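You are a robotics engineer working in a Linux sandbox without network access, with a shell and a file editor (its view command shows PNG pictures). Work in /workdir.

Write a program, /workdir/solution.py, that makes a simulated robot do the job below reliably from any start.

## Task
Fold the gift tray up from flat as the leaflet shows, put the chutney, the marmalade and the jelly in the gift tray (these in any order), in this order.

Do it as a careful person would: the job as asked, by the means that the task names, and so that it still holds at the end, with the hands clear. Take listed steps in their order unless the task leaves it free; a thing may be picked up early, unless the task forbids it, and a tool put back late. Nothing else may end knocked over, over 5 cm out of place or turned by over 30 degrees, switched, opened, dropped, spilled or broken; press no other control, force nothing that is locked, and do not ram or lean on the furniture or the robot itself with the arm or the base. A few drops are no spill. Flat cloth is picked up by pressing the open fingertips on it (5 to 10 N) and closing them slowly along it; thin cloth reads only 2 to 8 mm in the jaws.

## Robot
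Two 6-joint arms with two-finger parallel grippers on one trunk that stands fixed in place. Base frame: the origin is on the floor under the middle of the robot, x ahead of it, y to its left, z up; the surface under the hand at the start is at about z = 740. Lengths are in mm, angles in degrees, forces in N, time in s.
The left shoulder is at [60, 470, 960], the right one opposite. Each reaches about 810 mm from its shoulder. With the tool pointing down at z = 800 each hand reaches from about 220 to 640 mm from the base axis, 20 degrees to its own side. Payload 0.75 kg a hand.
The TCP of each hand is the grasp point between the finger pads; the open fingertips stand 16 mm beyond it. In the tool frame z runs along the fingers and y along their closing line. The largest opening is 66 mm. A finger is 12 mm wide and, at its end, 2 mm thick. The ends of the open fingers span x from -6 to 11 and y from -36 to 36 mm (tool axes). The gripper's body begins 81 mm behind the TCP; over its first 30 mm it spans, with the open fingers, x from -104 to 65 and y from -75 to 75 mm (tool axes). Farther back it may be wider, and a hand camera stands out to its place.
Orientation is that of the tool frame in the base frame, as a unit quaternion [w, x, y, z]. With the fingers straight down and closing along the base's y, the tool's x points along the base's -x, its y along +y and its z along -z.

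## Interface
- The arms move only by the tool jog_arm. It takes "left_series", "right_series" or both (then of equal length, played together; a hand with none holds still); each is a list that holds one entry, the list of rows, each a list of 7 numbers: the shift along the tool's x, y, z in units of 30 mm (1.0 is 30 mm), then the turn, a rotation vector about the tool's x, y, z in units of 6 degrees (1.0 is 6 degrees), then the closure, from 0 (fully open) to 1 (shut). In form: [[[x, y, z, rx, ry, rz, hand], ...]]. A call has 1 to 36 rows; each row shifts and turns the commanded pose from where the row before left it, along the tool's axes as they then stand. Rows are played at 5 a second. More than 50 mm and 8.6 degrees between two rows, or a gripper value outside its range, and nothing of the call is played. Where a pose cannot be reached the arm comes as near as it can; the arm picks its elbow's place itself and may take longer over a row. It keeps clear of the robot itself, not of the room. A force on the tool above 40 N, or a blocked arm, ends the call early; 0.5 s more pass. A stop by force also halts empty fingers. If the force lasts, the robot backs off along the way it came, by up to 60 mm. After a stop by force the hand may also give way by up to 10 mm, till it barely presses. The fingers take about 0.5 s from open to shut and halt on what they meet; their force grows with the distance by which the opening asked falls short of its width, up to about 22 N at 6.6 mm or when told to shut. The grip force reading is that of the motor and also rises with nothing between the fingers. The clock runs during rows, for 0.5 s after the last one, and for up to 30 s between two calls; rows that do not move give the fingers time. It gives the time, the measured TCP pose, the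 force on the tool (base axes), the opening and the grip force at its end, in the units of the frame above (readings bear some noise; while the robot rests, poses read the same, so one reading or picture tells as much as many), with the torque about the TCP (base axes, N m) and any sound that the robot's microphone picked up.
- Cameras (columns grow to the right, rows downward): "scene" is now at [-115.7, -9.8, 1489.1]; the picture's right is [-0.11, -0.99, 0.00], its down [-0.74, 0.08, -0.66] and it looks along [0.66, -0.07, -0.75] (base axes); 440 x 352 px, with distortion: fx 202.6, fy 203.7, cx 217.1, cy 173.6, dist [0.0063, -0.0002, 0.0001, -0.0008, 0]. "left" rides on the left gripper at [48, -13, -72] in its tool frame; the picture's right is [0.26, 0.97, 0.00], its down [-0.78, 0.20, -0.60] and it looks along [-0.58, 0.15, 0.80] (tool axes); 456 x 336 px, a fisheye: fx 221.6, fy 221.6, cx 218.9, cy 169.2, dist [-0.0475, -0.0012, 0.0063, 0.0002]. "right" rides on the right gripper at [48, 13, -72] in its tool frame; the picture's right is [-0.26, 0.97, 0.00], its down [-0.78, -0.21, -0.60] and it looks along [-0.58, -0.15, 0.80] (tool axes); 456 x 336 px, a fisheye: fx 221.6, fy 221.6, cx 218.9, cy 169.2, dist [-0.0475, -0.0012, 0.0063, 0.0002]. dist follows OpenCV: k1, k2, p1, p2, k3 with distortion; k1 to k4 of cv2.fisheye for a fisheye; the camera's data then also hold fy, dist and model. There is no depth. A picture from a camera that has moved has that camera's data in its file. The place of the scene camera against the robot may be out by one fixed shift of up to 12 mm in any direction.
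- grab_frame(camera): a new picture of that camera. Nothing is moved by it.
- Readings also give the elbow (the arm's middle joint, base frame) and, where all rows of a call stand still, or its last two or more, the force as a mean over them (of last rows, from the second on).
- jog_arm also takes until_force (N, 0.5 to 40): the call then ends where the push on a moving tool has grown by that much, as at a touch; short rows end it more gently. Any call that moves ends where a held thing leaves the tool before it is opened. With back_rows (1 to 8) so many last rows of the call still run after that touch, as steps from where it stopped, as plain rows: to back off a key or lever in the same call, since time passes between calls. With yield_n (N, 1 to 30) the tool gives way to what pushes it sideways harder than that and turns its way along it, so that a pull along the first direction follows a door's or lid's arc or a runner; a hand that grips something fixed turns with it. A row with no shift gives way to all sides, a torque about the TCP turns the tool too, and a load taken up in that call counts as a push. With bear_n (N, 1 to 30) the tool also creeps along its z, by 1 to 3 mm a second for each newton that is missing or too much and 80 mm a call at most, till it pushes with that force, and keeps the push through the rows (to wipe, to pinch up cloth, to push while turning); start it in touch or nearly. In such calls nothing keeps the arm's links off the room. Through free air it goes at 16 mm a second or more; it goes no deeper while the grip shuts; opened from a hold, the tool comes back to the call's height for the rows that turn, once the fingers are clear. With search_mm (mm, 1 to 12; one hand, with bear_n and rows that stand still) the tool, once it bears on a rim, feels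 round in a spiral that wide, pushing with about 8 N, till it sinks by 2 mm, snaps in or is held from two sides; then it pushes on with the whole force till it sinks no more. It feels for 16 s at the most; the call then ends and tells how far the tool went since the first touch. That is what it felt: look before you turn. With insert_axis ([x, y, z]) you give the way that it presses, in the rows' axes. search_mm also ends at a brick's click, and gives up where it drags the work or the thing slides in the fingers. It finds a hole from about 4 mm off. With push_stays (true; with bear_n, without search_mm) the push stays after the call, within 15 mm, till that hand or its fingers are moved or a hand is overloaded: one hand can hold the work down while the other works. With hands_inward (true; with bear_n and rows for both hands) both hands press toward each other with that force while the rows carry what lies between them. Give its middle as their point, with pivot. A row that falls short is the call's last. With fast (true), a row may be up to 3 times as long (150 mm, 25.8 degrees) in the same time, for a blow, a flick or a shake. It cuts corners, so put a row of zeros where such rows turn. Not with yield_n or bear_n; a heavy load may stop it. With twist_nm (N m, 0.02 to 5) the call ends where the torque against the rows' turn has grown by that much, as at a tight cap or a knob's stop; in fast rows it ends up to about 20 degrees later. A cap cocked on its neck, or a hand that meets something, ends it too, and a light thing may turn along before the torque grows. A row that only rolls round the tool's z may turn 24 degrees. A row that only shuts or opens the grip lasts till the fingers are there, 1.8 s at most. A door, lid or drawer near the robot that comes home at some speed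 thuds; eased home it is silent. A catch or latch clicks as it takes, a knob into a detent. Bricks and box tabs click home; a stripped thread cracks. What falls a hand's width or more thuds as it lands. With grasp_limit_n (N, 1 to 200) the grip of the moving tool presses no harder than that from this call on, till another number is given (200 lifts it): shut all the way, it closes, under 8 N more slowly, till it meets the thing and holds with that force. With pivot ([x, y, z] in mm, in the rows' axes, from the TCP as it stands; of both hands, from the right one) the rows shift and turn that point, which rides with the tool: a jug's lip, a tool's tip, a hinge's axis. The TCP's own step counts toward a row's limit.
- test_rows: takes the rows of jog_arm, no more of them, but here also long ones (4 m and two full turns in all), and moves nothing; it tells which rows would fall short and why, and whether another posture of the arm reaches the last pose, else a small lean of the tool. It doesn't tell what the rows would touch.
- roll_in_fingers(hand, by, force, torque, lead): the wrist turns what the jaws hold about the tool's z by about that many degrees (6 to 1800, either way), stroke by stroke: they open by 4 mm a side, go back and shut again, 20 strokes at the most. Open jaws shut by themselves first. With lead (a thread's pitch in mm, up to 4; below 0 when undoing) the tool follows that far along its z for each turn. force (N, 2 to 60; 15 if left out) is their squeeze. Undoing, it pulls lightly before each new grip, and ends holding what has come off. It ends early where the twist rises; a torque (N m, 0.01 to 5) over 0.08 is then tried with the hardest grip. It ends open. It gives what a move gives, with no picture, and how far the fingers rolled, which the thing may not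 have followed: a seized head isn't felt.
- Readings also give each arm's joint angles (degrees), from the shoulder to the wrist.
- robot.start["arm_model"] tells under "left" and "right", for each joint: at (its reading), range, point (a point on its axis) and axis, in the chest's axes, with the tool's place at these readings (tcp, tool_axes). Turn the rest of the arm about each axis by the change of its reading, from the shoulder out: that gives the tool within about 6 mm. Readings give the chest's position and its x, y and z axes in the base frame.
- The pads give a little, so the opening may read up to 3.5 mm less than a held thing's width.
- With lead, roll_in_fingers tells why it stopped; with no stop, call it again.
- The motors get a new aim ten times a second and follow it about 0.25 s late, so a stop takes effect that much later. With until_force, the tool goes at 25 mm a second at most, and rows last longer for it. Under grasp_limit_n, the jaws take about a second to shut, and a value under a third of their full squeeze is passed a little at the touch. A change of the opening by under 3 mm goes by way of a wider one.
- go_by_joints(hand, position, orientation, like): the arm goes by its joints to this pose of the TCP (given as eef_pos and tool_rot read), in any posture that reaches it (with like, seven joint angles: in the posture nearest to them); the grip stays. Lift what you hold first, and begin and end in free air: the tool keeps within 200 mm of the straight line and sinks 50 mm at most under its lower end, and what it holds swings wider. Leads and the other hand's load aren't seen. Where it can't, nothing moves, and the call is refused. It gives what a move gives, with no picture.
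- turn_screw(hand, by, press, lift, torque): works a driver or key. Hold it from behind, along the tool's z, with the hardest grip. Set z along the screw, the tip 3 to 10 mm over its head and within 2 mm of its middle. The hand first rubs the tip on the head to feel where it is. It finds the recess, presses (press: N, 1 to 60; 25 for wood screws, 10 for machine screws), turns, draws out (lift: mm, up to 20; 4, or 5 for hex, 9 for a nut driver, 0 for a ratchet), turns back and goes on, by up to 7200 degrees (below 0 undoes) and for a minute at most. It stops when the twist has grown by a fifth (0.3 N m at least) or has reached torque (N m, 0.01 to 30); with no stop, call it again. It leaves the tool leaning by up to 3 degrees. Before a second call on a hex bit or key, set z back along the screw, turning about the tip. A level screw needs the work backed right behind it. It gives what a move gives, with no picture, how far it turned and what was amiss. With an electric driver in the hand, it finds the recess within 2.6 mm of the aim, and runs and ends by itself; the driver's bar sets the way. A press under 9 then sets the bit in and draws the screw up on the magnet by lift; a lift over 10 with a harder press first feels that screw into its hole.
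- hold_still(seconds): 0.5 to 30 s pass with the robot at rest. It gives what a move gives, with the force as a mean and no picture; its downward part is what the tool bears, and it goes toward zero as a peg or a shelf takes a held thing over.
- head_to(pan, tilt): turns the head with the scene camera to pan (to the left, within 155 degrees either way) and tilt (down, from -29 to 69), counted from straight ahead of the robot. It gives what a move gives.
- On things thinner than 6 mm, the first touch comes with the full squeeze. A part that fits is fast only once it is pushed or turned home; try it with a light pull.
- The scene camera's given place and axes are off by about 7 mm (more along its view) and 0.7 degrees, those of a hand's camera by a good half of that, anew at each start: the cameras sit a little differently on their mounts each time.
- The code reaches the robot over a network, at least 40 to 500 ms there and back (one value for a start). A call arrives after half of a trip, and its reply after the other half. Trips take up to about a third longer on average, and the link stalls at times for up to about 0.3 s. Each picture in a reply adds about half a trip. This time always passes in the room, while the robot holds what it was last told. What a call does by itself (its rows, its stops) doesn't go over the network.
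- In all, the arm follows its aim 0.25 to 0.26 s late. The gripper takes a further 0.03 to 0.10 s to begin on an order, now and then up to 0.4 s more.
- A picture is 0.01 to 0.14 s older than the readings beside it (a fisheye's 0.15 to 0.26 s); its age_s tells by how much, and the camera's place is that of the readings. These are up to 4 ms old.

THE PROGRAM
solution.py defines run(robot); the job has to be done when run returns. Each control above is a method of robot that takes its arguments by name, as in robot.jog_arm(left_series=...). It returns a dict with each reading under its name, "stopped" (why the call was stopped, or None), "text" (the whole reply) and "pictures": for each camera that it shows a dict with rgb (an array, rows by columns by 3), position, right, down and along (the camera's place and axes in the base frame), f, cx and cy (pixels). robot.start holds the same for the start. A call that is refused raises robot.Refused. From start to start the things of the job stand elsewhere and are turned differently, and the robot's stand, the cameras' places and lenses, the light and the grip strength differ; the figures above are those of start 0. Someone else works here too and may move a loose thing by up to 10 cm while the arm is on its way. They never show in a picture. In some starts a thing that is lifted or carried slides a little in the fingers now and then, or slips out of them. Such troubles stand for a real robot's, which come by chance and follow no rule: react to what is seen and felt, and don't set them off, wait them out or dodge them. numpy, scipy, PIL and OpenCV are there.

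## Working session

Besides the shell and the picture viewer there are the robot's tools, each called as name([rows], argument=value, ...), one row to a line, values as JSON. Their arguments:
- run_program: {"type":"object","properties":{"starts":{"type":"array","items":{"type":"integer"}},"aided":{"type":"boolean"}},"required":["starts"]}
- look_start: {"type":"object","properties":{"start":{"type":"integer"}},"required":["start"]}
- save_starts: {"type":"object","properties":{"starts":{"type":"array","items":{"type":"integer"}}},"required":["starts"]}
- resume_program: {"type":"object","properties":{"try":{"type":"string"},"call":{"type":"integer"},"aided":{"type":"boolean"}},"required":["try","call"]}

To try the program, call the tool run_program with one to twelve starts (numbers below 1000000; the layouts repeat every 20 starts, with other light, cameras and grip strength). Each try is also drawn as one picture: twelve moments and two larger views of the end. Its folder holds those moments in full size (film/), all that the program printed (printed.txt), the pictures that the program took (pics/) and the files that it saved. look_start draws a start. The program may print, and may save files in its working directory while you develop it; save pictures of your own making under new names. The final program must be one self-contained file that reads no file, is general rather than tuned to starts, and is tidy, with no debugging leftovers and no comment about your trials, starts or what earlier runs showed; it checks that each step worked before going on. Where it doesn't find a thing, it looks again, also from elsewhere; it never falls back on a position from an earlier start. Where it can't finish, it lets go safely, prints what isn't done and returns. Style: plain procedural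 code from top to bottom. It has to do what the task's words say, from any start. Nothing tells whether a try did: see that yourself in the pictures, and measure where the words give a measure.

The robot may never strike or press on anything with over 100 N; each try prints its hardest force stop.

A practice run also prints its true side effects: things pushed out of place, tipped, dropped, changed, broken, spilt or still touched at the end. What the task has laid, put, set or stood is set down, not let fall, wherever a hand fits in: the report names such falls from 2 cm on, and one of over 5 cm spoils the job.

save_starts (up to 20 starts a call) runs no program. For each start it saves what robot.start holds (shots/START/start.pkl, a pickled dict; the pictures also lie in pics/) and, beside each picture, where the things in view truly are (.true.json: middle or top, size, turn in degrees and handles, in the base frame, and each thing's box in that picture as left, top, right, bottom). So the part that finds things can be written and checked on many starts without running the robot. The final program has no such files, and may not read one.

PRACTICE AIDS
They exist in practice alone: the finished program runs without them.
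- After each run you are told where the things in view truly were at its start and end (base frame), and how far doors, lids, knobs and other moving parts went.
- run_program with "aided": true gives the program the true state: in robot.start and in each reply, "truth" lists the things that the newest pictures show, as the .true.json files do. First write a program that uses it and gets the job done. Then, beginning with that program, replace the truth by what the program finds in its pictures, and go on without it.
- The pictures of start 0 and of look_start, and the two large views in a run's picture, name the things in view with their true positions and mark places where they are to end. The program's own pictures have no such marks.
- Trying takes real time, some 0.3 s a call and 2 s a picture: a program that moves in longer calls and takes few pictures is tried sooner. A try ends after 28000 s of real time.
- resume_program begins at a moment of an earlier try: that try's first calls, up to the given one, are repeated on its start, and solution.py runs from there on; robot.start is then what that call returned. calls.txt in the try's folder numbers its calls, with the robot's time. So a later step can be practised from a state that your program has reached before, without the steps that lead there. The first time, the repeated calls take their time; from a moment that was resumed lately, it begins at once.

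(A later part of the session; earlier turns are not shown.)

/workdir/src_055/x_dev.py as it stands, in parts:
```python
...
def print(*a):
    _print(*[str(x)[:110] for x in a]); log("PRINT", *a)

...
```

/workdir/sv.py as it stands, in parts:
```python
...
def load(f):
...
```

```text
truly, at the start (base frame, mm): gift tray middle [414.0, -152.0, 741.0], turned -87.0 degrees; chutney middle [370.0, 199.0, 771.0], turned -56.0 degrees; gift tray inside top [418.0, -152.0, 743.0], turned -87.0 degrees; marmalade middle [429.0, -459.0, 771.0], turned -95.0 degrees; jelly middle [551.0, -465.0, 771.0], turned -159.0 degrees; gift tray left front ear middle [326.0, -14.0, 741.0], turned to -0.0 degrees (shut 90.0, open 0.0); gift tray left outer wall middle [406.0, -9.0, 741.0], turned to 0.0 degrees (shut 90.0, open 0.0); gift tray left wall top middle [404.0, 17.0, 741.0], turned to -0.0 degrees (shut 90.0, open 0.0); gift tray front wall middle [332.0, -157.0, 741.0], turned to -0.0 degrees (shut 90.0, open 0.0); gift tray left inner wall middle [403.0, 42.0, 741.0], turned to -0.0 degrees (shut 90.0, open 0.0); gift tray left back ear middle [486.0, -5.0, 741.0], turned to 0.0 degrees (shut 90.0, open 0.0); gift tray back wall middle [495.0, -148.0, 741.0], turned to -0.0 degrees (shut 90.0, open 0.0); gift tray right inner wall middle [424.0, -347.0, 741.0], turned to -0.0 degrees (shut 90.0, open 0.0); gift tray right front ear middle [341.0, -300.0, 741.0], turned to 0.0 degrees (shut 90.0, open 0.0); gift tray right wall top middle [423.0, -322.0, 741.0], turned to -0.0 degrees (shut 90.0, open 0.0); gift tray right outer wall middle [421.0, -296.0, 741.0], turned to 0.0 degrees (shut 90.0, open 0.0)
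truly, at the end (base frame, mm): gift tray middle [382.0, 2.0, 741.0], turned -91.0 degrees; chutney middle [384.0, 65.0, 774.0], turned -80.0 degrees; gift tray inside top [386.0, 2.0, 743.0], turned -91.0 degrees; marmalade middle [383.0, 6.0, 774.0], turned -42.0 degrees; jelly middle [383.0, -66.0, 774.0], turned -109.0 degrees; gift tray left wall top middle [384.0, 120.0, 786.0], turned to 92.0 degrees (shut 90.0, open 0.0); gift tray right wall top middle [380.0, -115.0, 786.0], turned to 90.7 degrees (shut 90.0, open 0.0); gift tray left outer wall middle [384.0, 123.0, 764.0], turned to 89.3 degrees (shut 90.0, open 0.0); gift tray left inner wall middle [384.0, 116.0, 764.0], turned to 87.1 degrees (shut 90.0, open 0.0); gift tray right outer wall middle [380.0, -119.0, 764.0], turned to 89.3 degrees (shut 90.0, open 0.0); gift tray left back ear middle [418.0, 120.0, 764.0], turned to 89.5 degrees (shut 90.0, open 0.0); gift tray right inner wall middle [381.0, -111.0, 764.0], turned to 88.4 degrees (shut 90.0, open 0.0); gift tray right back ear middle [415.0, -116.0, 764.0], turned to 89.5 degrees (shut 90.0, open 0.0)
truly, parts that move: gift tray left front ear turns from 90 (shut) to 0 (open) degrees: -0 at the start, -76.3 to 172 on the way, 89.5 at the end; gift tray left outer wall turns from 90 (shut) to 0 (open) degrees: 0 at the start, 0 to 90.4 on the way, 89.3 at the end; gift tray left wall top turns from 90 (shut) to 0 (open) degrees: -0 at the start, -0.2 to 98.6 on the way, 92 at the end; gift tray front wall turns from 90 (shut) to 0 (open) degrees: -0 at the start, -0 to 160.2 on the way, 89 at the end; gift tray left inner wall turns from 90 (shut) to 0 (open) degrees: -0 at the start, -0 to 110.2 on the way, 87.1 at the end; gift tray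 left back ear turns from 90 (shut) to 0 (open) degrees: 0 at the start, -73.6 to 172 on the way, 89.5 at the end; gift tray back wall turns from 90 (shut) to 0 (open) degrees: -0 at the start, -0 to 160 on the way, 87.2 at the end; gift tray right inner wall turns from 90 (shut) to 0 (open) degrees: -0 at the start, -0 to 109.6 on the way, 88.4 at the end
The tray is folded and holds the three jars.

start 210: the program ran to its end; ended at 1062 s after 381 calls; force stops 1, the hardest at 40 N; side effects: none; picture: runs/055_start210/film.png
truly, at the start (base frame, mm): gift tray middle [427.0, -18.0, 741.0], turned -121.0 degrees; chutney middle [395.0, 347.0, 771.0], turned 119.0 degrees; gift tray inside top [431.0, -20.0, 743.0], turned -121.0 degrees; marmalade middle [583.0, -239.0, 771.0], turned 40.0 degrees; jelly middle [357.0, -342.0, 771.0], turned 119.0 degrees; gift tray right back ear middle [421.0, -181.0, 741.0], turned to -0.0 degrees (shut 90.0, open 0.0); gift tray right inner wall middle [326.0, -184.0, 741.0], turned to -0.0 degrees (shut 90.0, open 0.0); gift tray right wall top middle [339.0, -162.0, 741.0], turned to -0.0 degrees (shut 90.0, open 0.0); gift tray right outer wall middle [353.0, -140.0, 741.0], turned to 0.0 degrees (shut 90.0, open 0.0); gift tray front wall middle [358.0, 25.0, 741.0], turned to -0.0 degrees (shut 90.0, open 0.0); gift tray left front ear middle [434.0, 146.0, 741.0], turned to -0.0 degrees (shut 90.0, open 0.0); gift tray left outer wall middle [502.0, 105.0, 741.0], turned to 0.0 degrees (shut 90.0, open 0.0); gift tray right front ear middle [284.0, -98.0, 741.0], turned to 0.0 degrees (shut 90.0, open 0.0); gift tray left wall top middle [516.0, 127.0, 741.0], turned to -0.0 degrees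 (shut 90.0, open 0.0); gift tray left inner wall middle [529.0, 149.0, 741.0], turned to -0.0 degrees (shut 90.0, open 0.0); gift tray back wall middle [497.0, -60.0, 741.0], turned to -0.0 degrees (shut 90.0, open 0.0)
truly, at the end (base frame, mm): gift tray middle [369.0, 3.0, 741.0], turned -87.0 degrees; chutney middle [367.0, 70.0, 774.0], turned 73.0 degrees; gift tray inside top [373.0, 3.0, 743.0], turned -87.0 degrees; marmalade middle [370.0, 1.0, 774.0], turned 65.0 degrees; jelly middle [376.0, -63.0, 774.0], turned 162.0 degrees; gift tray left wall top middle [364.0, 121.0, 786.0], turned to 94.8 degrees (shut 90.0, open 0.0); gift tray right wall top middle [375.0, -115.0, 786.0], turned to 91.9 degrees (shut 90.0, open 0.0); gift tray left outer wall middle [364.0, 124.0, 764.0], turned to 89.4 degrees (shut 90.0, open 0.0); gift tray left front ear middle [330.0, 119.0, 763.0], turned to 89.5 degrees (shut 90.0, open 0.0); gift tray right outer wall middle [375.0, -118.0, 764.0], turned to 89.3 degrees (shut 90.0, open 0.0); gift tray left inner wall middle [364.0, 117.0, 764.0], turned to 84.2 degrees (shut 90.0, open 0.0); gift tray right inner wall middle [374.0, -111.0, 764.0], turned to 87.2 degrees (shut 90.0, open 0.0)
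truly, parts that move: gift tray right back ear turns from 90 (shut) to 0 (open) degrees: -0 at the start, -72.2 to 172 on the way, 89.5 at the end; gift tray right inner wall turns from 90 (shut) to 0 (open) degrees: -0 at the start, -0 to 110.1 on the way, 87.2 at the end; gift tray right wall top turns from 90 (shut) to 0 (open) degrees: -0 at the start, -0.1 to 99.2 on the way, 91.9 at the end; gift tray right outer wall turns from 90 (shut) to 0 (open) degrees: 0 at the start, 0 to 90.3 on the way, 89.3 at the end; gift tray front wall turns from 90 (shut) to 0 (open) degrees: -0 at the start, -0 to 159.2 on the way, 88.5 at the end; gift tray left front ear turns from 90 (shut) to 0 (open) degrees: -0 at the start, -72.4 to 167 on the way, 89.5 at the end; gift tray left outer wall turns from 90 (shut) to 0 (open) degrees: 0 at the start, 0 to 90.6 on the way, 89.4 at the end; gift tray right front ear turns from 90 (shut) to 0 (open) degrees: 0 at the start, -72.4 to 164 on the way, 89.5 at the end
raise the far wall: stopped in row 26 (right hand): the force on the tool passed its limit at 40 N (the readings are from after the stop); the commanded pose is now the measured one
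raise the far wall: not done yet
The tray is folded and holds the three jars.

start 211: the program ran to its end; ended at 845 s after 360 calls; force stops 0; side effects: none; picture: runs/055_start211/film.png
truly, at the start (base frame, mm): gift tray middle [455.0, 53.0, 741.0], turned -81.0 degrees; chutney middle [309.0, 114.0, 771.0], turned 47.0 degrees; gift tray inside top [459.0, 53.0, 743.0], turned -81.0 degrees; marmalade middle [392.0, -318.0, 771.0], turned 77.0 degrees; jelly middle [393.0, -455.0, 771.0], turned -56.0 degrees; gift tray front wall middle [375.0, 40.0, 741.0], turned to -0.0 degrees (shut 90.0, open 0.0); gift tray right inner wall middle [486.0, -140.0, 741.0], turned to -0.0 degrees (shut 90.0, open 0.0); gift tray left front ear middle [354.0, 181.0, 741.0], turned to -0.0 degrees (shut 90.0, open 0.0); gift tray right wall top middle [482.0, -115.0, 741.0], turned to -0.0 degrees (shut 90.0, open 0.0); gift tray left outer wall middle [433.0, 194.0, 741.0], turned to 0.0 degrees (shut 90.0, open 0.0); gift tray right front ear middle [398.0, -101.0, 741.0], turned to 0.0 degrees (shut 90.0, open 0.0); gift tray right outer wall middle [478.0, -89.0, 741.0], turned to 0.0 degrees (shut 90.0, open 0.0); gift tray left wall top middle [429.0, 220.0, 741.0], turned to -0.0 degrees (shut 90.0, open 0.0); gift tray back wall middle [536.0, 65.0, 741.0], turned to -0.0 degrees (shut 90.0, open 0.0); gift tray left inner wall middle [425.0, 245.0, 741.0], turned to -0.0 degrees (shut 90.0, open 0.0); gift tray right back ear middle [557.0, -76.0, 741.0], turned to -0.0 degrees (shut 90.0, open 0.0)
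truly, at the end (base frame, mm): gift tray middle [397.0, 2.0, 741.0], turned -92.0 degrees; chutney middle [400.0, 69.0, 774.0], turned 41.0 degrees; gift tray inside top [401.0, 2.0, 743.0], turned -92.0 degrees; marmalade middle [398.0, 0.0, 774.0], turned 119.0 degrees; jelly middle [397.0, -65.0, 774.0], turned 22.0 degrees; gift tray right wall top middle [394.0, -116.0, 786.0], turned to 89.4 degrees (shut 90.0, open 0.0); gift tray left wall top middle [400.0, 120.0, 786.0], turned to 90.2 degrees (shut 90.0, open 0.0); gift tray right outer wall middle [394.0, -119.0, 764.0], turned to 89.3 degrees (shut 90.0, open 0.0); gift tray left outer wall middle [400.0, 123.0, 764.0], turned to 89.3 degrees (shut 90.0, open 0.0); gift tray right inner wall middle [394.0, -112.0, 764.0], turned to 89.7 degrees (shut 90.0, open 0.0); gift tray left inner wall middle [400.0, 116.0, 764.0], turned to 88.9 degrees (shut 90.0, open 0.0); gift tray right back ear middle [428.0, -116.0, 764.0], turned to 89.5 degrees (shut 90.0, open 0.0); gift tray left back ear middle [434.0, 119.0, 764.0], turned to 89.5 degrees (shut 90.0, open 0.0)
truly, parts that move: gift tray front wall turns from 90 (shut) to 0 (open) degrees: -0 at the start, -0 to 160.5 on the way, 90.1 at the end; gift tray right inner wall turns from 90 (shut) to 0 (open) degrees: -0 at the start, -0 to 108.6 on the way, 89.7 at the end; gift tray left front ear turns from 90 (shut) to 0 (open) degrees: -0 at the start, -77.2 to 172 on the way, 89.5 at the end; gift tray right wall top turns from 90 (shut) to 0 (open) degrees: -0 at the start, -0 to 98.7 on the way, 89.4 at the end; gift tray left outer wall turns from 90 (shut) to 0 (open) degrees: 0 at the start, 0 to 90.6 on the way, 89.3 at the end; gift tray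 right front ear turns from 90 (shut) to 0 (open) degrees: 0 at the start, -77.2 to 163.5 on the way, 89.5 at the end; gift tray right outer wall turns from 90 (shut) to 0 (open) degrees: 0 at the start, -0.1 to 89.8 on the way, 89.3 at the end; gift tray left wall top turns from 90 (shut) to 0 (open) degrees: -0 at the start, -0 to 98.6 on the way, 90.2 at the end
roll the right end in: not done yet
The tray is folded and holds the three jars.
```

View /workdir/runs/055_start210/film.png

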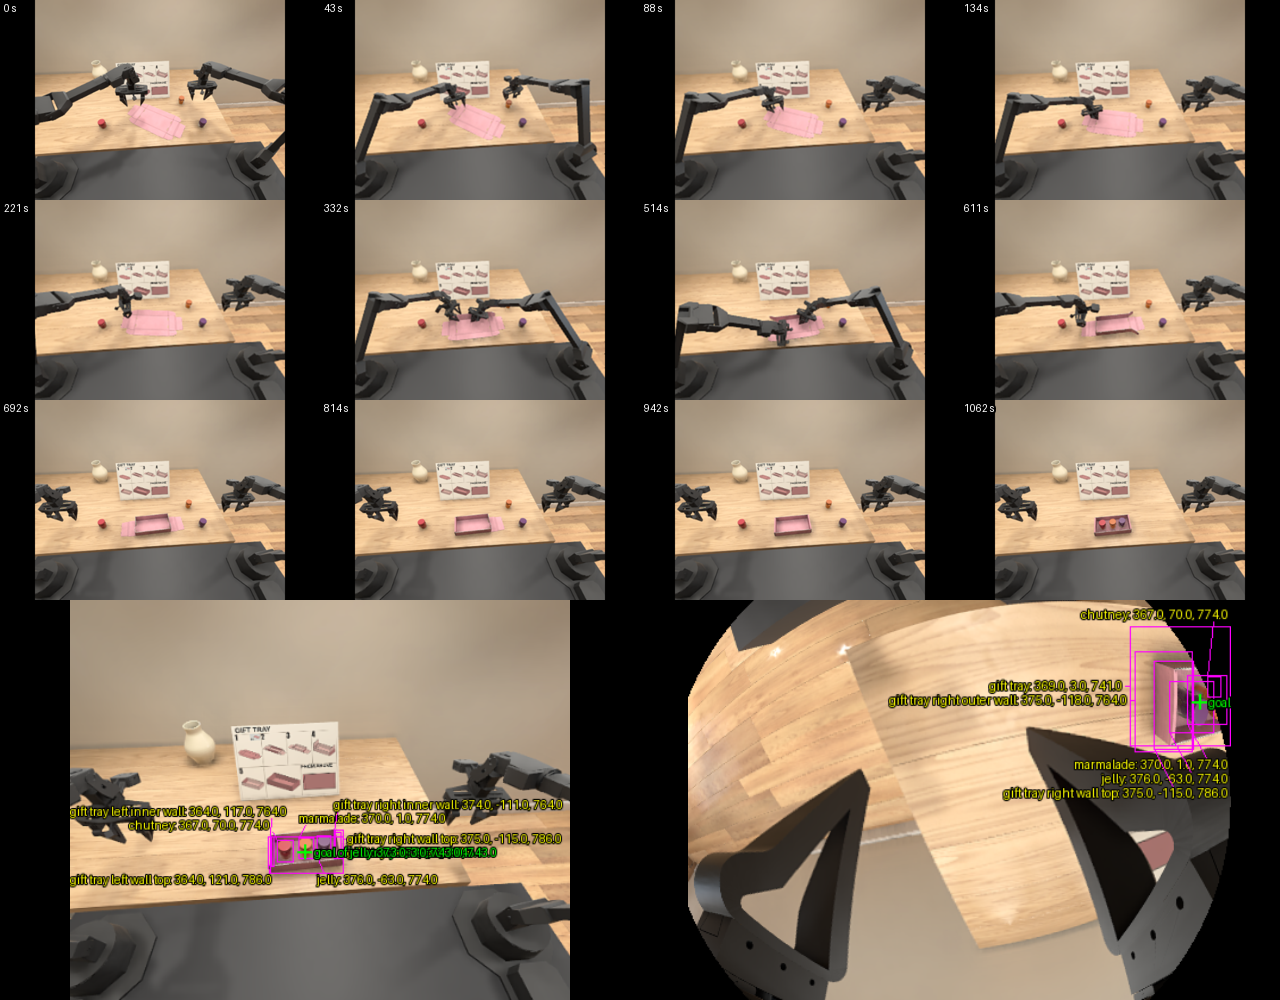

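```bash
cd /workdir; ls runs/055_start210 | head -20; cat > t42.py <<'EOF'
import glob,pickle,re,numpy as np
R=[]
for d in sorted(glob.glob('runs/04[348]_*')):
    L=open(d+'/log.txt').read()
    for m in re.finditer(r'== seat the (\w+) end call (\d+).*?== .*? call (\d+)',L,re.S):
        a,b=[pickle.load(open(d+'/stage%s.pkl'%m[i],'rb')) for i in (2,3)]
        k=10 if m[1]=='left' else 7
        R.append((round(a[2]['A'][k],1),round(b[2]['A'][k],1),round(b[0]['origin'][0]),m[1][0],d[5:], m[0].count('click')))
R.sort()
print(len(R)); print(' '.join('%.0f>%.0f%s%s'%(r[0],r[1],r[3],'c'*r[5]) for r in R))
R.sort(key=lambda r:r[2]); print(' '.join('%d:%.0f'%(r[2],r[1]) for r in R))
EOF
python3 t42.py
```

```text
calls.txt
film
film.png
pics
printed.txt
solution.py
66
79>88l 79>88l 79>88l 79>89l 79>90l 80>90r 80>90l 80>90l 80>90l 80>91l 80>91l 80>91l 80>91r 80>91l 80>92l 80>93l 80>89r 80>92r 80>91r 80>91l 80>89r 80>89l 80>90l 80>90l 80>90l 80>92l 80>89r 80>89r 80>90r 80>92r 81>89r 81>90l 81>89r 81>90r 81>91l 81>89l 81>90l 81>90r 81>92r 81>90l 81>90r 81>89r 81>92l 81>93l 81>89r 81>90r 81>93l 82>92l 82>90r 82>90r 82>90l 82>89r 82>90l 82>90r 82>90l 82>92l 83>90r 83>90r 83>90r 84>90r 84>90l 85>89r 85>91r 86>91r 86>94r 87>89r
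369:92 369:90 375:92 376:91 376:90 378:89 381:91 381:91 381:90 382:91 383:89 386:90 386:90 386:89 387:90 387:91 387:89 387:90 388:89 388:89 388:92 388:94 389:90 389:90 390:91 390:89 391:92 392:89 392:90 392:89 393:89 393:89 394:91 394:90 395:93 395:90 396:88 396:93 396:90 396:92 397:92 397:90 397:90 398:89 398:89 400:89 400:93 400:91 401:92 401:90 402:88 402:90 402:90 403:90 403:90 404:92 404:90 405:90 406:90 408:88 408:90 409:90 411:91 412:91 419:90 425:90
```

run_program(starts=[212,213,214,215,216,217,218,219,236,233,237,239])

```text
start 212: the program ran to its end; ended at 854 s after 360 calls; force stops 0; side effects: none; picture: runs/056_start212/film.png
truly, at the start (base frame, mm): gift tray middle [406.0, 22.0, 741.0], turned 86.0 degrees; chutney middle [444.0, 457.0, 771.0], turned -142.0 degrees; gift tray inside top [402.0, 22.0, 743.0], turned 86.0 degrees; marmalade middle [474.0, -204.0, 771.0], turned -97.0 degrees; jelly middle [297.0, -174.0, 771.0], turned -104.0 degrees; gift tray right back ear middle [336.0, 170.0, 741.0], turned to -0.0 degrees (shut 90.0, open 0.0); gift tray right wall top middle [419.0, 191.0, 741.0], turned to -0.0 degrees (shut 90.0, open 0.0); gift tray right inner wall middle [420.0, 216.0, 741.0], turned to -0.0 degrees (shut 90.0, open 0.0); gift tray right outer wall middle [417.0, 165.0, 741.0], turned to 0.0 degrees (shut 90.0, open 0.0); gift tray left back ear middle [315.0, -115.0, 741.0], turned to 0.0 degrees (shut 90.0, open 0.0); gift tray left wall top middle [393.0, -147.0, 741.0], turned to -0.0 degrees (shut 90.0, open 0.0); gift tray left outer wall middle [395.0, -121.0, 741.0], turned to 0.0 degrees (shut 90.0, open 0.0); gift tray left inner wall middle [391.0, -172.0, 741.0],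 turned to -0.0 degrees (shut 90.0, open 0.0); gift tray right front ear middle [497.0, 158.0, 741.0], turned to 0.0 degrees (shut 90.0, open 0.0); gift tray back wall middle [324.0, 28.0, 741.0], turned to -0.0 degrees (shut 90.0, open 0.0); gift tray left front ear middle [475.0, -127.0, 741.0], turned to -0.0 degrees (shut 90.0, open 0.0)
truly, at the end (base frame, mm): gift tray middle [383.0, -3.0, 741.0], turned 87.0 degrees; chutney middle [387.0, 64.0, 774.0], turned 157.0 degrees; gift tray inside top [379.0, -3.0, 743.0], turned 87.0 degrees; marmalade middle [386.0, -2.0, 774.0], turned -80.0 degrees; jelly middle [380.0, -70.0, 774.0], turned -110.0 degrees; gift tray left wall top middle [376.0, -121.0, 786.0], turned to 89.4 degrees (shut 90.0, open 0.0); gift tray right wall top middle [389.0, 114.0, 786.0], turned to 92.2 degrees (shut 90.0, open 0.0); gift tray left outer wall middle [376.0, -124.0, 764.0], turned to 89.3 degrees (shut 90.0, open 0.0); gift tray left inner wall middle [377.0, -117.0, 764.0], turned to 89.7 degrees (shut 90.0, open 0.0); gift tray right outer wall middle [389.0, 117.0, 764.0], turned to 89.3 degrees (shut 90.0, open 0.0); gift tray left front ear middle [411.0, -123.0, 764.0], turned to 89.5 degrees (shut 90.0, open 0.0); gift tray right inner wall middle [388.0, 110.0, 764.0], turned to 86.9 degrees (shut 90.0, open 0.0); gift tray right front ear middle [424.0, 112.0, 764.0], turned to 89.5 degrees (shut 90.0, open 0.0)
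truly, parts that move: gift tray right back ear turns from 90 (shut) to 0 (open) degrees: -0 at the start, -76.9 to 172 on the way, 89.5 at the end; gift tray right wall top turns from 90 (shut) to 0 (open) degrees: -0 at the start, -0 to 98 on the way, 92.2 at the end; gift tray right inner wall turns from 90 (shut) to 0 (open) degrees: -0 at the start, -0 to 110.5 on the way, 86.9 at the end; gift tray right outer wall turns from 90 (shut) to 0 (open) degrees: 0 at the start, 0 to 90.6 on the way, 89.3 at the end; gift tray left back ear turns from 90 (shut) to 0 (open) degrees: 0 at the start, -76.9 to 162.2 on the way, 89.5 at the end; gift tray left wall top turns from 90 (shut) to 0 (open) degrees: -0 at the start, -0 to 98.8 on the way, 89.4 at the end; gift tray left outer wall turns from 90 (shut) to 0 (open) degrees: 0 at the start, 0 to 90.4 on the way, 89.3 at the end; gift tray left inner wall turns from 90 (shut) to 0 (open) degrees: -0 at the start, -0 to 110.3 on the way, 89.7 at the end
The tray is folded and holds the three jars.

start 213: the program ran to its end; ended at 912 s after 350 calls; force stops 2, the hardest at 40 N; side effects: none; picture: runs/056_start213/film.png
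truly, at the start (base frame, mm): gift tray middle [512.0, -22.0, 741.0], turned -95.0 degrees; chutney middle [324.0, 114.0, 771.0], turned 35.0 degrees; gift tray inside top [516.0, -23.0, 743.0], turned -95.0 degrees; marmalade middle [544.0, -394.0, 771.0], turned -107.0 degrees; jelly middle [394.0, -358.0, 771.0], turned 80.0 degrees; gift tray right front ear middle [421.0, -159.0, 741.0], turned to 0.0 degrees (shut 90.0, open 0.0); gift tray right inner wall middle [497.0, -217.0, 741.0], turned to -0.0 degrees (shut 90.0, open 0.0); gift tray right wall top middle [499.0, -191.0, 741.0], turned to -0.0 degrees (shut 90.0, open 0.0); gift tray right outer wall middle [501.0, -165.0, 741.0], turned to 0.0 degrees (shut 90.0, open 0.0); gift tray front wall middle [431.0, -16.0, 741.0], turned to -0.0 degrees (shut 90.0, open 0.0); gift tray right back ear middle [581.0, -171.0, 741.0], turned to -0.0 degrees (shut 90.0, open 0.0); gift tray left front ear middle [443.0, 126.0, 741.0], turned to -0.0 degrees (shut 90.0, open 0.0); gift tray back wall middle [593.0, -29.0, 741.0], turned to -0.0 degrees (shut 90.0, open 0.0); gift tray left outer wall middle [523.0, 121.0, 741.0], turned to 0.0 degrees (shut 90.0, open 0.0); gift tray left wall top middle [526.0, 146.0, 741.0], turned to -0.0 degrees (shut 90.0, open 0.0); gift tray left inner wall middle [528.0, 172.0, 741.0], turned to -0.0 degrees (shut 90.0, open 0.0)
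truly, at the end (base frame, mm): gift tray middle [400.0, 11.0, 741.0], turned -84.0 degrees; chutney middle [399.0, 79.0, 774.0], turned 36.0 degrees; gift tray inside top [404.0, 11.0, 743.0], turned -84.0 degrees; marmalade middle [407.0, -55.0, 774.0], turned -67.0 degrees; jelly middle [398.0, 15.0, 774.0], turned 131.0 degrees; gift tray left wall top middle [388.0, 128.0, 786.0], turned to 89.2 degrees (shut 90.0, open 0.0); gift tray left front ear middle [354.0, 125.0, 764.0], turned to 89.5 degrees (shut 90.0, open 0.0); gift tray left outer wall middle [388.0, 132.0, 764.0], turned to 89.3 degrees (shut 90.0, open 0.0); gift tray left inner wall middle [389.0, 124.0, 764.0], turned to 89.9 degrees (shut 90.0, open 0.0); gift tray right wall top middle [412.0, -106.0, 786.0], turned to 90.2 degrees (shut 90.0, open 0.0); gift tray right outer wall middle [412.0, -109.0, 764.0], turned to 89.3 degrees (shut 90.0, open 0.0); gift tray right inner wall middle [411.0, -102.0, 764.0], turned to 88.9 degrees (shut 90.0, open 0.0); gift tray right back ear middle [446.0, -103.0, 764.0], turned to 89.5 degrees (shut 90.0, open 0.0)
truly, parts that move: gift tray right front ear turns from 90 (shut) to 0 (open) degrees: 0 at the start, -76.6 to 163.3 on the way, 89.5 at the end; gift tray right inner wall turns from 90 (shut) to 0 (open) degrees: -0 at the start, -0 to 109.6 on the way, 88.9 at the end; gift tray right wall top turns from 90 (shut) to 0 (open) degrees: -0 at the start, -0.1 to 98.8 on the way, 90.2 at the end; gift tray right outer wall turns from 90 (shut) to 0 (open) degrees: 0 at the start, 0 to 90.5 on the way, 89.3 at the end; gift tray front wall turns from 90 (shut) to 0 (open) degrees: -0 at the start, -0 to 160.3 on the way, 87.6 at the end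; gift tray right back ear turns from 90 (shut) to 0 (open) degrees: -0 at the start, -47.5 to 167.1 on the way, 89.5 at the end; gift tray left front ear turns from 90 (shut) to 0 (open) degrees: -0 at the start, -76.6 to 169 on the way, 89.5 at the end; gift tray back wall turns from 90 (shut) to 0 (open) degrees: -0 at the start, -0 to 152.5 on the way, 86.5 at the end
raise the far wall: stopped in row 21 (right hand): the force on the tool passed its limit at 40 N (the readings are from after the stop); the commanded pose is now the measured one
seat the left end: stopped in row 3 (right hand): the force on the tool passed its limit at 40 N (the readings are from after the stop); the commanded pose is now the measured one
The tray is folded and holds the three jars.

start 214: the program ran to its end; ended at 910 s after 364 calls; force stops 0; side effects: none; picture: runs/056_start214/film.png
truly, at the start (base frame, mm): gift tray middle [491.0, -179.0, 741.0], turned -80.0 degrees; chutney middle [434.0, 73.0, 771.0], turned 75.0 degrees; gift tray inside top [495.0, -178.0, 743.0], turned -80.0 degrees; marmalade middle [345.0, -353.0, 771.0], turned 4.0 degrees; jelly middle [288.0, -150.0, 771.0], turned -35.0 degrees; gift tray right front ear middle [436.0, -333.0, 741.0], turned to 0.0 degrees (shut 90.0, open 0.0); gift tray left front ear middle [388.0, -52.0, 741.0], turned to -0.0 degrees (shut 90.0, open 0.0); gift tray left inner wall middle [458.0, 13.0, 741.0], turned to -0.0 degrees (shut 90.0, open 0.0); gift tray left wall top middle [462.0, -12.0, 741.0], turned to -0.0 degrees (shut 90.0, open 0.0); gift tray left outer wall middle [467.0, -37.0, 741.0], turned to 0.0 degrees (shut 90.0, open 0.0); gift tray right inner wall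 middle [524.0, -371.0, 741.0], turned to -0.0 degrees (shut 90.0, open 0.0); gift tray right wall top middle [520.0, -346.0, 741.0], turned to -0.0 degrees (shut 90.0, open 0.0); gift tray right outer wall middle [516.0, -320.0, 741.0], turned to 0.0 degrees (shut 90.0, open 0.0); gift tray front wall middle [411.0, -193.0, 741.0], turned to -0.0 degrees (shut 90.0, open 0.0); gift tray left back ear middle [546.0, -24.0, 741.0], turned to 0.0 degrees (shut 90.0, open 0.0); gift tray right back ear middle [595.0, -306.0, 741.0], turned to -0.0 degrees (shut 90.0, open 0.0)
truly, at the end (base frame, mm): gift tray middle [381.0, -7.0, 741.0], turned -89.0 degrees; chutney middle [382.0, 60.0, 774.0], turned 71.0 degrees; gift tray inside top [385.0, -7.0, 743.0], turned -89.0 degrees; marmalade middle [380.0, -73.0, 774.0], turned 32.0 degrees; jelly middle [385.0, -6.0, 774.0], turned -81.0 degrees; gift tray right wall top middle [383.0, -125.0, 786.0], turned to 89.1 degrees (shut 90.0, open 0.0); gift tray left wall top middle [380.0, 110.0, 786.0], turned to 92.4 degrees (shut 90.0, open 0.0); gift tray right outer wall middle [383.0, -128.0, 764.0], turned to 89.3 degrees (shut 90.0, open 0.0); gift tray left front ear middle [346.0, 110.0, 763.0], turned to 89.5 degrees (shut 90.0, open 0.0); gift tray left outer wall middle [380.0, 114.0, 764.0], turned to 89.3 degrees (shut 90.0, open 0.0); gift tray right inner wall middle [383.0, -121.0, 764.0], turned to 90.0 degrees (shut 90.0, open 0.0); gift tray left inner wall middle [380.0, 107.0, 764.0], turned to 86.7 degrees (shut 90.0, open 0.0); gift tray right back ear middle [418.0, -125.0, 764.0], turned to 89.5 degrees (shut 90.0, open 0.0)
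truly, parts that move: gift tray right front ear turns from 90 (shut) to 0 (open) degrees: 0 at the start, -74.7 to 164.7 on the way, 89.5 at the end; gift tray left front ear turns from 90 (shut) to 0 (open) degrees: -0 at the start, -74.7 to 172 on the way, 89.5 at the end; gift tray left inner wall turns from 90 (shut) to 0 (open) degrees: -0 at the start, -0 to 109.6 on the way, 86.7 at the end; gift tray left wall top turns from 90 (shut) to 0 (open) degrees: -0 at the start, -0.3 to 97.7 on the way, 92.4 at the end; gift tray left outer wall turns from 90 (shut) to 0 (open) degrees: 0 at the start, 0 to 90 on the way, 89.3 at the end; gift tray right inner wall turns from 90 (shut) to 0 (open) degrees: -0 at the start, -0 to 110 on the way, 90 at the end; gift tray right wall top turns from 90 (shut) to 0 (open) degrees: -0 at the start, -0 to 98.6 on the way, 89.1 at the end; gift tray right outer wall turns from 90 (shut) to 0 (open) degrees: 0 at the start, 0 to 90.5 on the way, 89.3 at the end
The tray is folded and holds the three jars.

start 215: the program ran to its end; ended at 847 s after 344 calls; force stops 0; side effects: none; picture: runs/056_start215/film.png
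truly, at the start (base frame, mm): gift tray middle [392.0, -14.0, 741.0], turned -107.0 degrees; chutney middle [304.0, 237.0, 771.0], turned -129.0 degrees; gift tray inside top [396.0, -16.0, 743.0], turned -107.0 degrees; marmalade middle [354.0, -274.0, 771.0], turned 20.0 degrees; jelly middle [582.0, -399.0, 771.0], turned 78.0 degrees; gift tray front wall middle [314.0, 10.0, 741.0], turned to -0.0 degrees (shut 90.0, open 0.0); gift tray right back ear middle [426.0, -175.0, 741.0], turned to -0.0 degrees (shut 90.0, open 0.0); gift tray right inner wall middle [334.0, -200.0, 741.0], turned to -0.0 degrees (shut 90.0, open 0.0); gift tray left front ear middle [359.0, 146.0, 741.0], turned to -0.0 degrees (shut 90.0, open 0.0); gift tray right wall top middle [341.0, -176.0, 741.0], turned to -0.0 degrees (shut 90.0, open 0.0); gift tray left outer wall middle [435.0, 122.0, 741.0], turned to 0.0 degrees (shut 90.0, open 0.0); gift tray right outer wall middle [349.0, -151.0, 741.0], turned to 0.0 degrees (shut 90.0, open 0.0); gift tray left wall top middle [443.0, 147.0, 741.0], turned to -0.0 degrees (shut 90.0, open 0.0); gift tray right front ear middle [273.0, -127.0, 741.0], turned to 0.0 degrees (shut 90.0, open 0.0); gift tray left inner wall middle [451.0, 171.0, 741.0], turned to -0.0 degrees (shut 90.0, open 0.0); gift tray back wall middle [470.0, -39.0, 741.0], turned to -0.0 degrees (shut 90.0, open 0.0)
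truly, at the end (base frame, mm): gift tray middle [392.0, 6.0, 741.0], turned -98.0 degrees; chutney middle [401.0, 70.0, 774.0], turned -146.0 degrees; gift tray inside top [396.0, 5.0, 743.0], turned -98.0 degrees; marmalade middle [392.0, 1.0, 774.0], turned 72.0 degrees; jelly middle [381.0, -60.0, 774.0], turned 137.0 degrees; gift tray right wall top middle [375.0, -110.0, 786.0], turned to 89.3 degrees (shut 90.0, open 0.0); gift tray left wall top middle [410.0, 122.0, 787.0], turned to 88.0 degrees (shut 90.0, open 0.0); gift tray left front ear middle [376.0, 127.0, 764.0], turned to 89.5 degrees (shut 90.0, open 0.0); gift tray right outer wall middle [374.0, -114.0, 764.0], turned to 89.3 degrees (shut 90.0, open 0.0); gift tray left outer wall middle [410.0, 126.0, 764.0], turned to 89.3 degrees (shut 90.0, open 0.0); gift tray right inner wall middle [375.0, -107.0, 764.0], turned to 89.8 degrees (shut 90.0, open 0.0); gift tray right back ear middle [409.0, -116.0, 764.0], turned to 89.5 degrees (shut 90.0, open 0.0); gift tray left inner wall middle [409.0, 119.0, 765.0], turned to 91.0 degrees (shut 90.0, open 0.0); gift tray left back ear middle [444.0, 117.0, 764.0], turned to 89.5 degrees (shut 90.0, open 0.0)
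truly, parts that move: gift tray front wall turns from 90 (shut) to 0 (open) degrees: -0 at the start, -0 to 160.6 on the way, 87.9 at the end; gift tray right back ear turns from 90 (shut) to 0 (open) degrees: -0 at the start, -7.6 to 167.6 on the way, 89.5 at the end; gift tray right inner wall turns from 90 (shut) to 0 (open) degrees: -0 at the start, -0 to 109.8 on the way, 89.8 at the end; gift tray left front ear turns from 90 (shut) to 0 (open) degrees: -0 at the start, -77.6 to 162.7 on the way, 89.5 at the end; gift tray right wall top turns from 90 (shut) to 0 (open) degrees: -0 at the start, -0.1 to 98.1 on the way, 89.3 at the end; gift tray left outer wall turns from 90 (shut) to 0 (open) degrees: 0 at the start, 0 to 89.8 on the way, 89.3 at the end; gift tray right outer wall turns from 90 (shut) to 0 (open) degrees: 0 at the start, 0 to 89.9 on the way, 89.3 at the end; gift tray left wall top turns from 90 (shut) to 0 (open) degrees: -0 at the start, -0 to 91.6 on the way, 88 at the end
The tray is folded and holds the three jars.

start 216: the program ran to its end; ended at 1105 s after 422 calls; force stops 1, the hardest at 40 N; side effects: none; picture: runs/056_start216/film.png
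truly, at the start (base frame, mm): gift tray middle [479.0, -101.0, 741.0], turned -90.0 degrees; chutney middle [476.0, 433.0, 771.0], turned 82.0 degrees; gift tray inside top [483.0, -101.0, 743.0], turned -90.0 degrees; marmalade middle [663.0, -235.0, 771.0], turned 56.0 degrees; jelly middle [519.0, -345.0, 771.0], turned 169.0 degrees; gift tray right inner wall middle [477.0, -295.0, 741.0], turned to -0.0 degrees (shut 90.0, open 0.0); gift tray right wall top middle [478.0, -270.0, 741.0], turned to -0.0 degrees (shut 90.0, open 0.0); gift tray right outer wall middle [478.0, -244.0, 741.0], turned to 0.0 degrees (shut 90.0, open 0.0); gift tray left front ear middle [399.0, 43.0, 741.0], turned to -0.0 degrees (shut 90.0, open 0.0); gift tray right front ear middle [397.0, -243.0, 741.0], turned to 0.0 degrees (shut 90.0, open 0.0); gift tray right back ear middle [558.0, -244.0, 741.0], turned to -0.0 degrees (shut 90.0, open 0.0); gift tray left inner wall middle [480.0, 94.0, 741.0], turned to -0.0 degrees (shut 90.0, open 0.0); gift tray left wall top middle [479.0, 69.0, 741.0], turned to -0.0 degrees (shut 90.0, open 0.0); gift tray left outer wall middle [479.0, 43.0, 741.0], turned to 0.0 degrees (shut 90.0, open 0.0); gift tray front wall middle [397.0, -100.0, 741.0], turned to -0.0 degrees (shut 90.0, open 0.0); gift tray left back ear middle [560.0, 42.0, 741.0], turned to 0.0 degrees (shut 90.0, open 0.0)
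truly, at the end (base frame, mm): gift tray middle [428.0, 13.0, 741.0], turned -92.0 degrees; chutney middle [431.0, 78.0, 774.0], turned 15.0 degrees; gift tray inside top [432.0, 13.0, 743.0], turned -92.0 degrees; marmalade middle [426.0, 12.0, 774.0], turned 88.0 degrees; jelly middle [424.0, -54.0, 774.0], turned -143.0 degrees; gift tray left wall top middle [432.0, 131.0, 786.0], turned to 93.5 degrees (shut 90.0, open 0.0); gift tray left front ear middle [398.0, 132.0, 763.0], turned to 89.5 degrees (shut 90.0, open 0.0); gift tray right wall top middle [424.0, -104.0, 786.0], turned to 90.2 degrees (shut 90.0, open 0.0); gift tray left outer wall middle [432.0, 134.0, 764.0], turned to 89.3 degrees (shut 90.0, open 0.0); gift tray left inner wall middle [432.0, 127.0, 764.0], turned to 85.5 degrees (shut 90.0, open 0.0); gift tray right outer wall middle [424.0, -108.0, 764.0], turned to 89.3 degrees (shut 90.0, open 0.0); gift tray right inner wall middle [424.0, -101.0, 764.0], turned to 88.9 degrees (shut 90.0, open 0.0); gift tray left back ear middle [467.0, 130.0, 764.0], turned to 89.5 degrees (shut 90.0, open 0.0); gift tray right back ear middle [459.0, -106.0, 764.0], turned to 89.5 degrees (shut 90.0, open 0.0)
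truly, parts that move: gift tray right inner wall turns from 90 (shut) to 0 (open) degrees: -0 at the start, -0 to 105.2 on the way, 88.9 at the end; gift tray right wall top turns from 90 (shut) to 0 (open) degrees: -0 at the start, -0 to 98.4 on the way, 90.2 at the end; gift tray right outer wall turns from 90 (shut) to 0 (open) degrees: 0 at the start, 0 to 89.7 on the way, 89.3 at the end; gift tray left front ear turns from 90 (shut) to 0 (open) degrees: -0 at the start, -76.3 to 169 on the way, 89.5 at the end; gift tray right front ear turns from 90 (shut) to 0 (open) degrees: 0 at the start, -76.3 to 167.3 on the way, 89.5 at the end; gift tray right back ear turns from 90 (shut) to 0 (open) degrees: -0 at the start, -63.9 to 171.1 on the way, 89.5 at the end; gift tray left inner wall turns from 90 (shut) to 0 (open) degrees: -0 at the start, -0 to 101.9 on the way, 85.5 at the end; gift tray left wall top turns from 90 (shut) to 0 (open) degrees: -0 at the start, -0.1 to 98.6 on the way, 93.5 at the end
loosen the far wall: not done yet
raise the near wall: stopped in row 8 (right hand): the force on the tool passed its limit at 40 N (the readings are from after the stop); the commanded pose is now the measured one
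put the marmalade in: the marmalade has been moved
put the marmalade in: the marmalade has been moved
put the chutney in: the left camera doesn't see the chutney
The tray is folded and holds the three jars.

start 217: the program ran to its end; ended at 934 s after 362 calls; force stops 0; side effects: none; picture: runs/056_start217/film.png
truly, at the start (base frame, mm): gift tray middle [400.0, -179.0, 741.0], turned -81.0 degrees; chutney middle [278.0, 164.0, 771.0], turned 142.0 degrees; gift tray inside top [404.0, -179.0, 743.0], turned -81.0 degrees; marmalade middle [341.0, -452.0, 771.0], turned 168.0 degrees; jelly middle [499.0, -424.0, 771.0], turned 30.0 degrees; gift tray left front ear middle [298.0, -51.0, 741.0], turned to -0.0 degrees (shut 90.0, open 0.0); gift tray left wall top middle [373.0, -12.0, 741.0], turned to -0.0 degrees (shut 90.0, open 0.0); gift tray left outer wall middle [377.0, -38.0, 741.0], turned to 0.0 degrees (shut 90.0, open 0.0); gift tray left inner wall middle [368.0, 13.0, 741.0], turned to -0.0 degrees (shut 90.0, open 0.0); gift tray front wall middle [319.0, -193.0, 741.0], turned to -0.0 degrees (shut 90.0, open 0.0); gift tray left back ear middle [456.0, -25.0, 741.0], turned to 0.0 degrees (shut 90.0, open 0.0); gift tray right inner wall middle [432.0, -372.0, 741.0], turned to -0.0 degrees (shut 90.0, open 0.0); gift tray right wall top middle [428.0, -347.0, 741.0], turned to -0.0 degrees (shut 90.0, open 0.0); gift tray right front ear middle [344.0, -333.0, 741.0], turned to 0.0 degrees (shut 90.0, open 0.0); gift tray right outer wall middle [423.0, -321.0, 741.0], turned to 0.0 degrees (shut 90.0, open 0.0); gift tray back wall middle [481.0, -166.0, 741.0], turned to -0.0 degrees (shut 90.0, open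 0.0)
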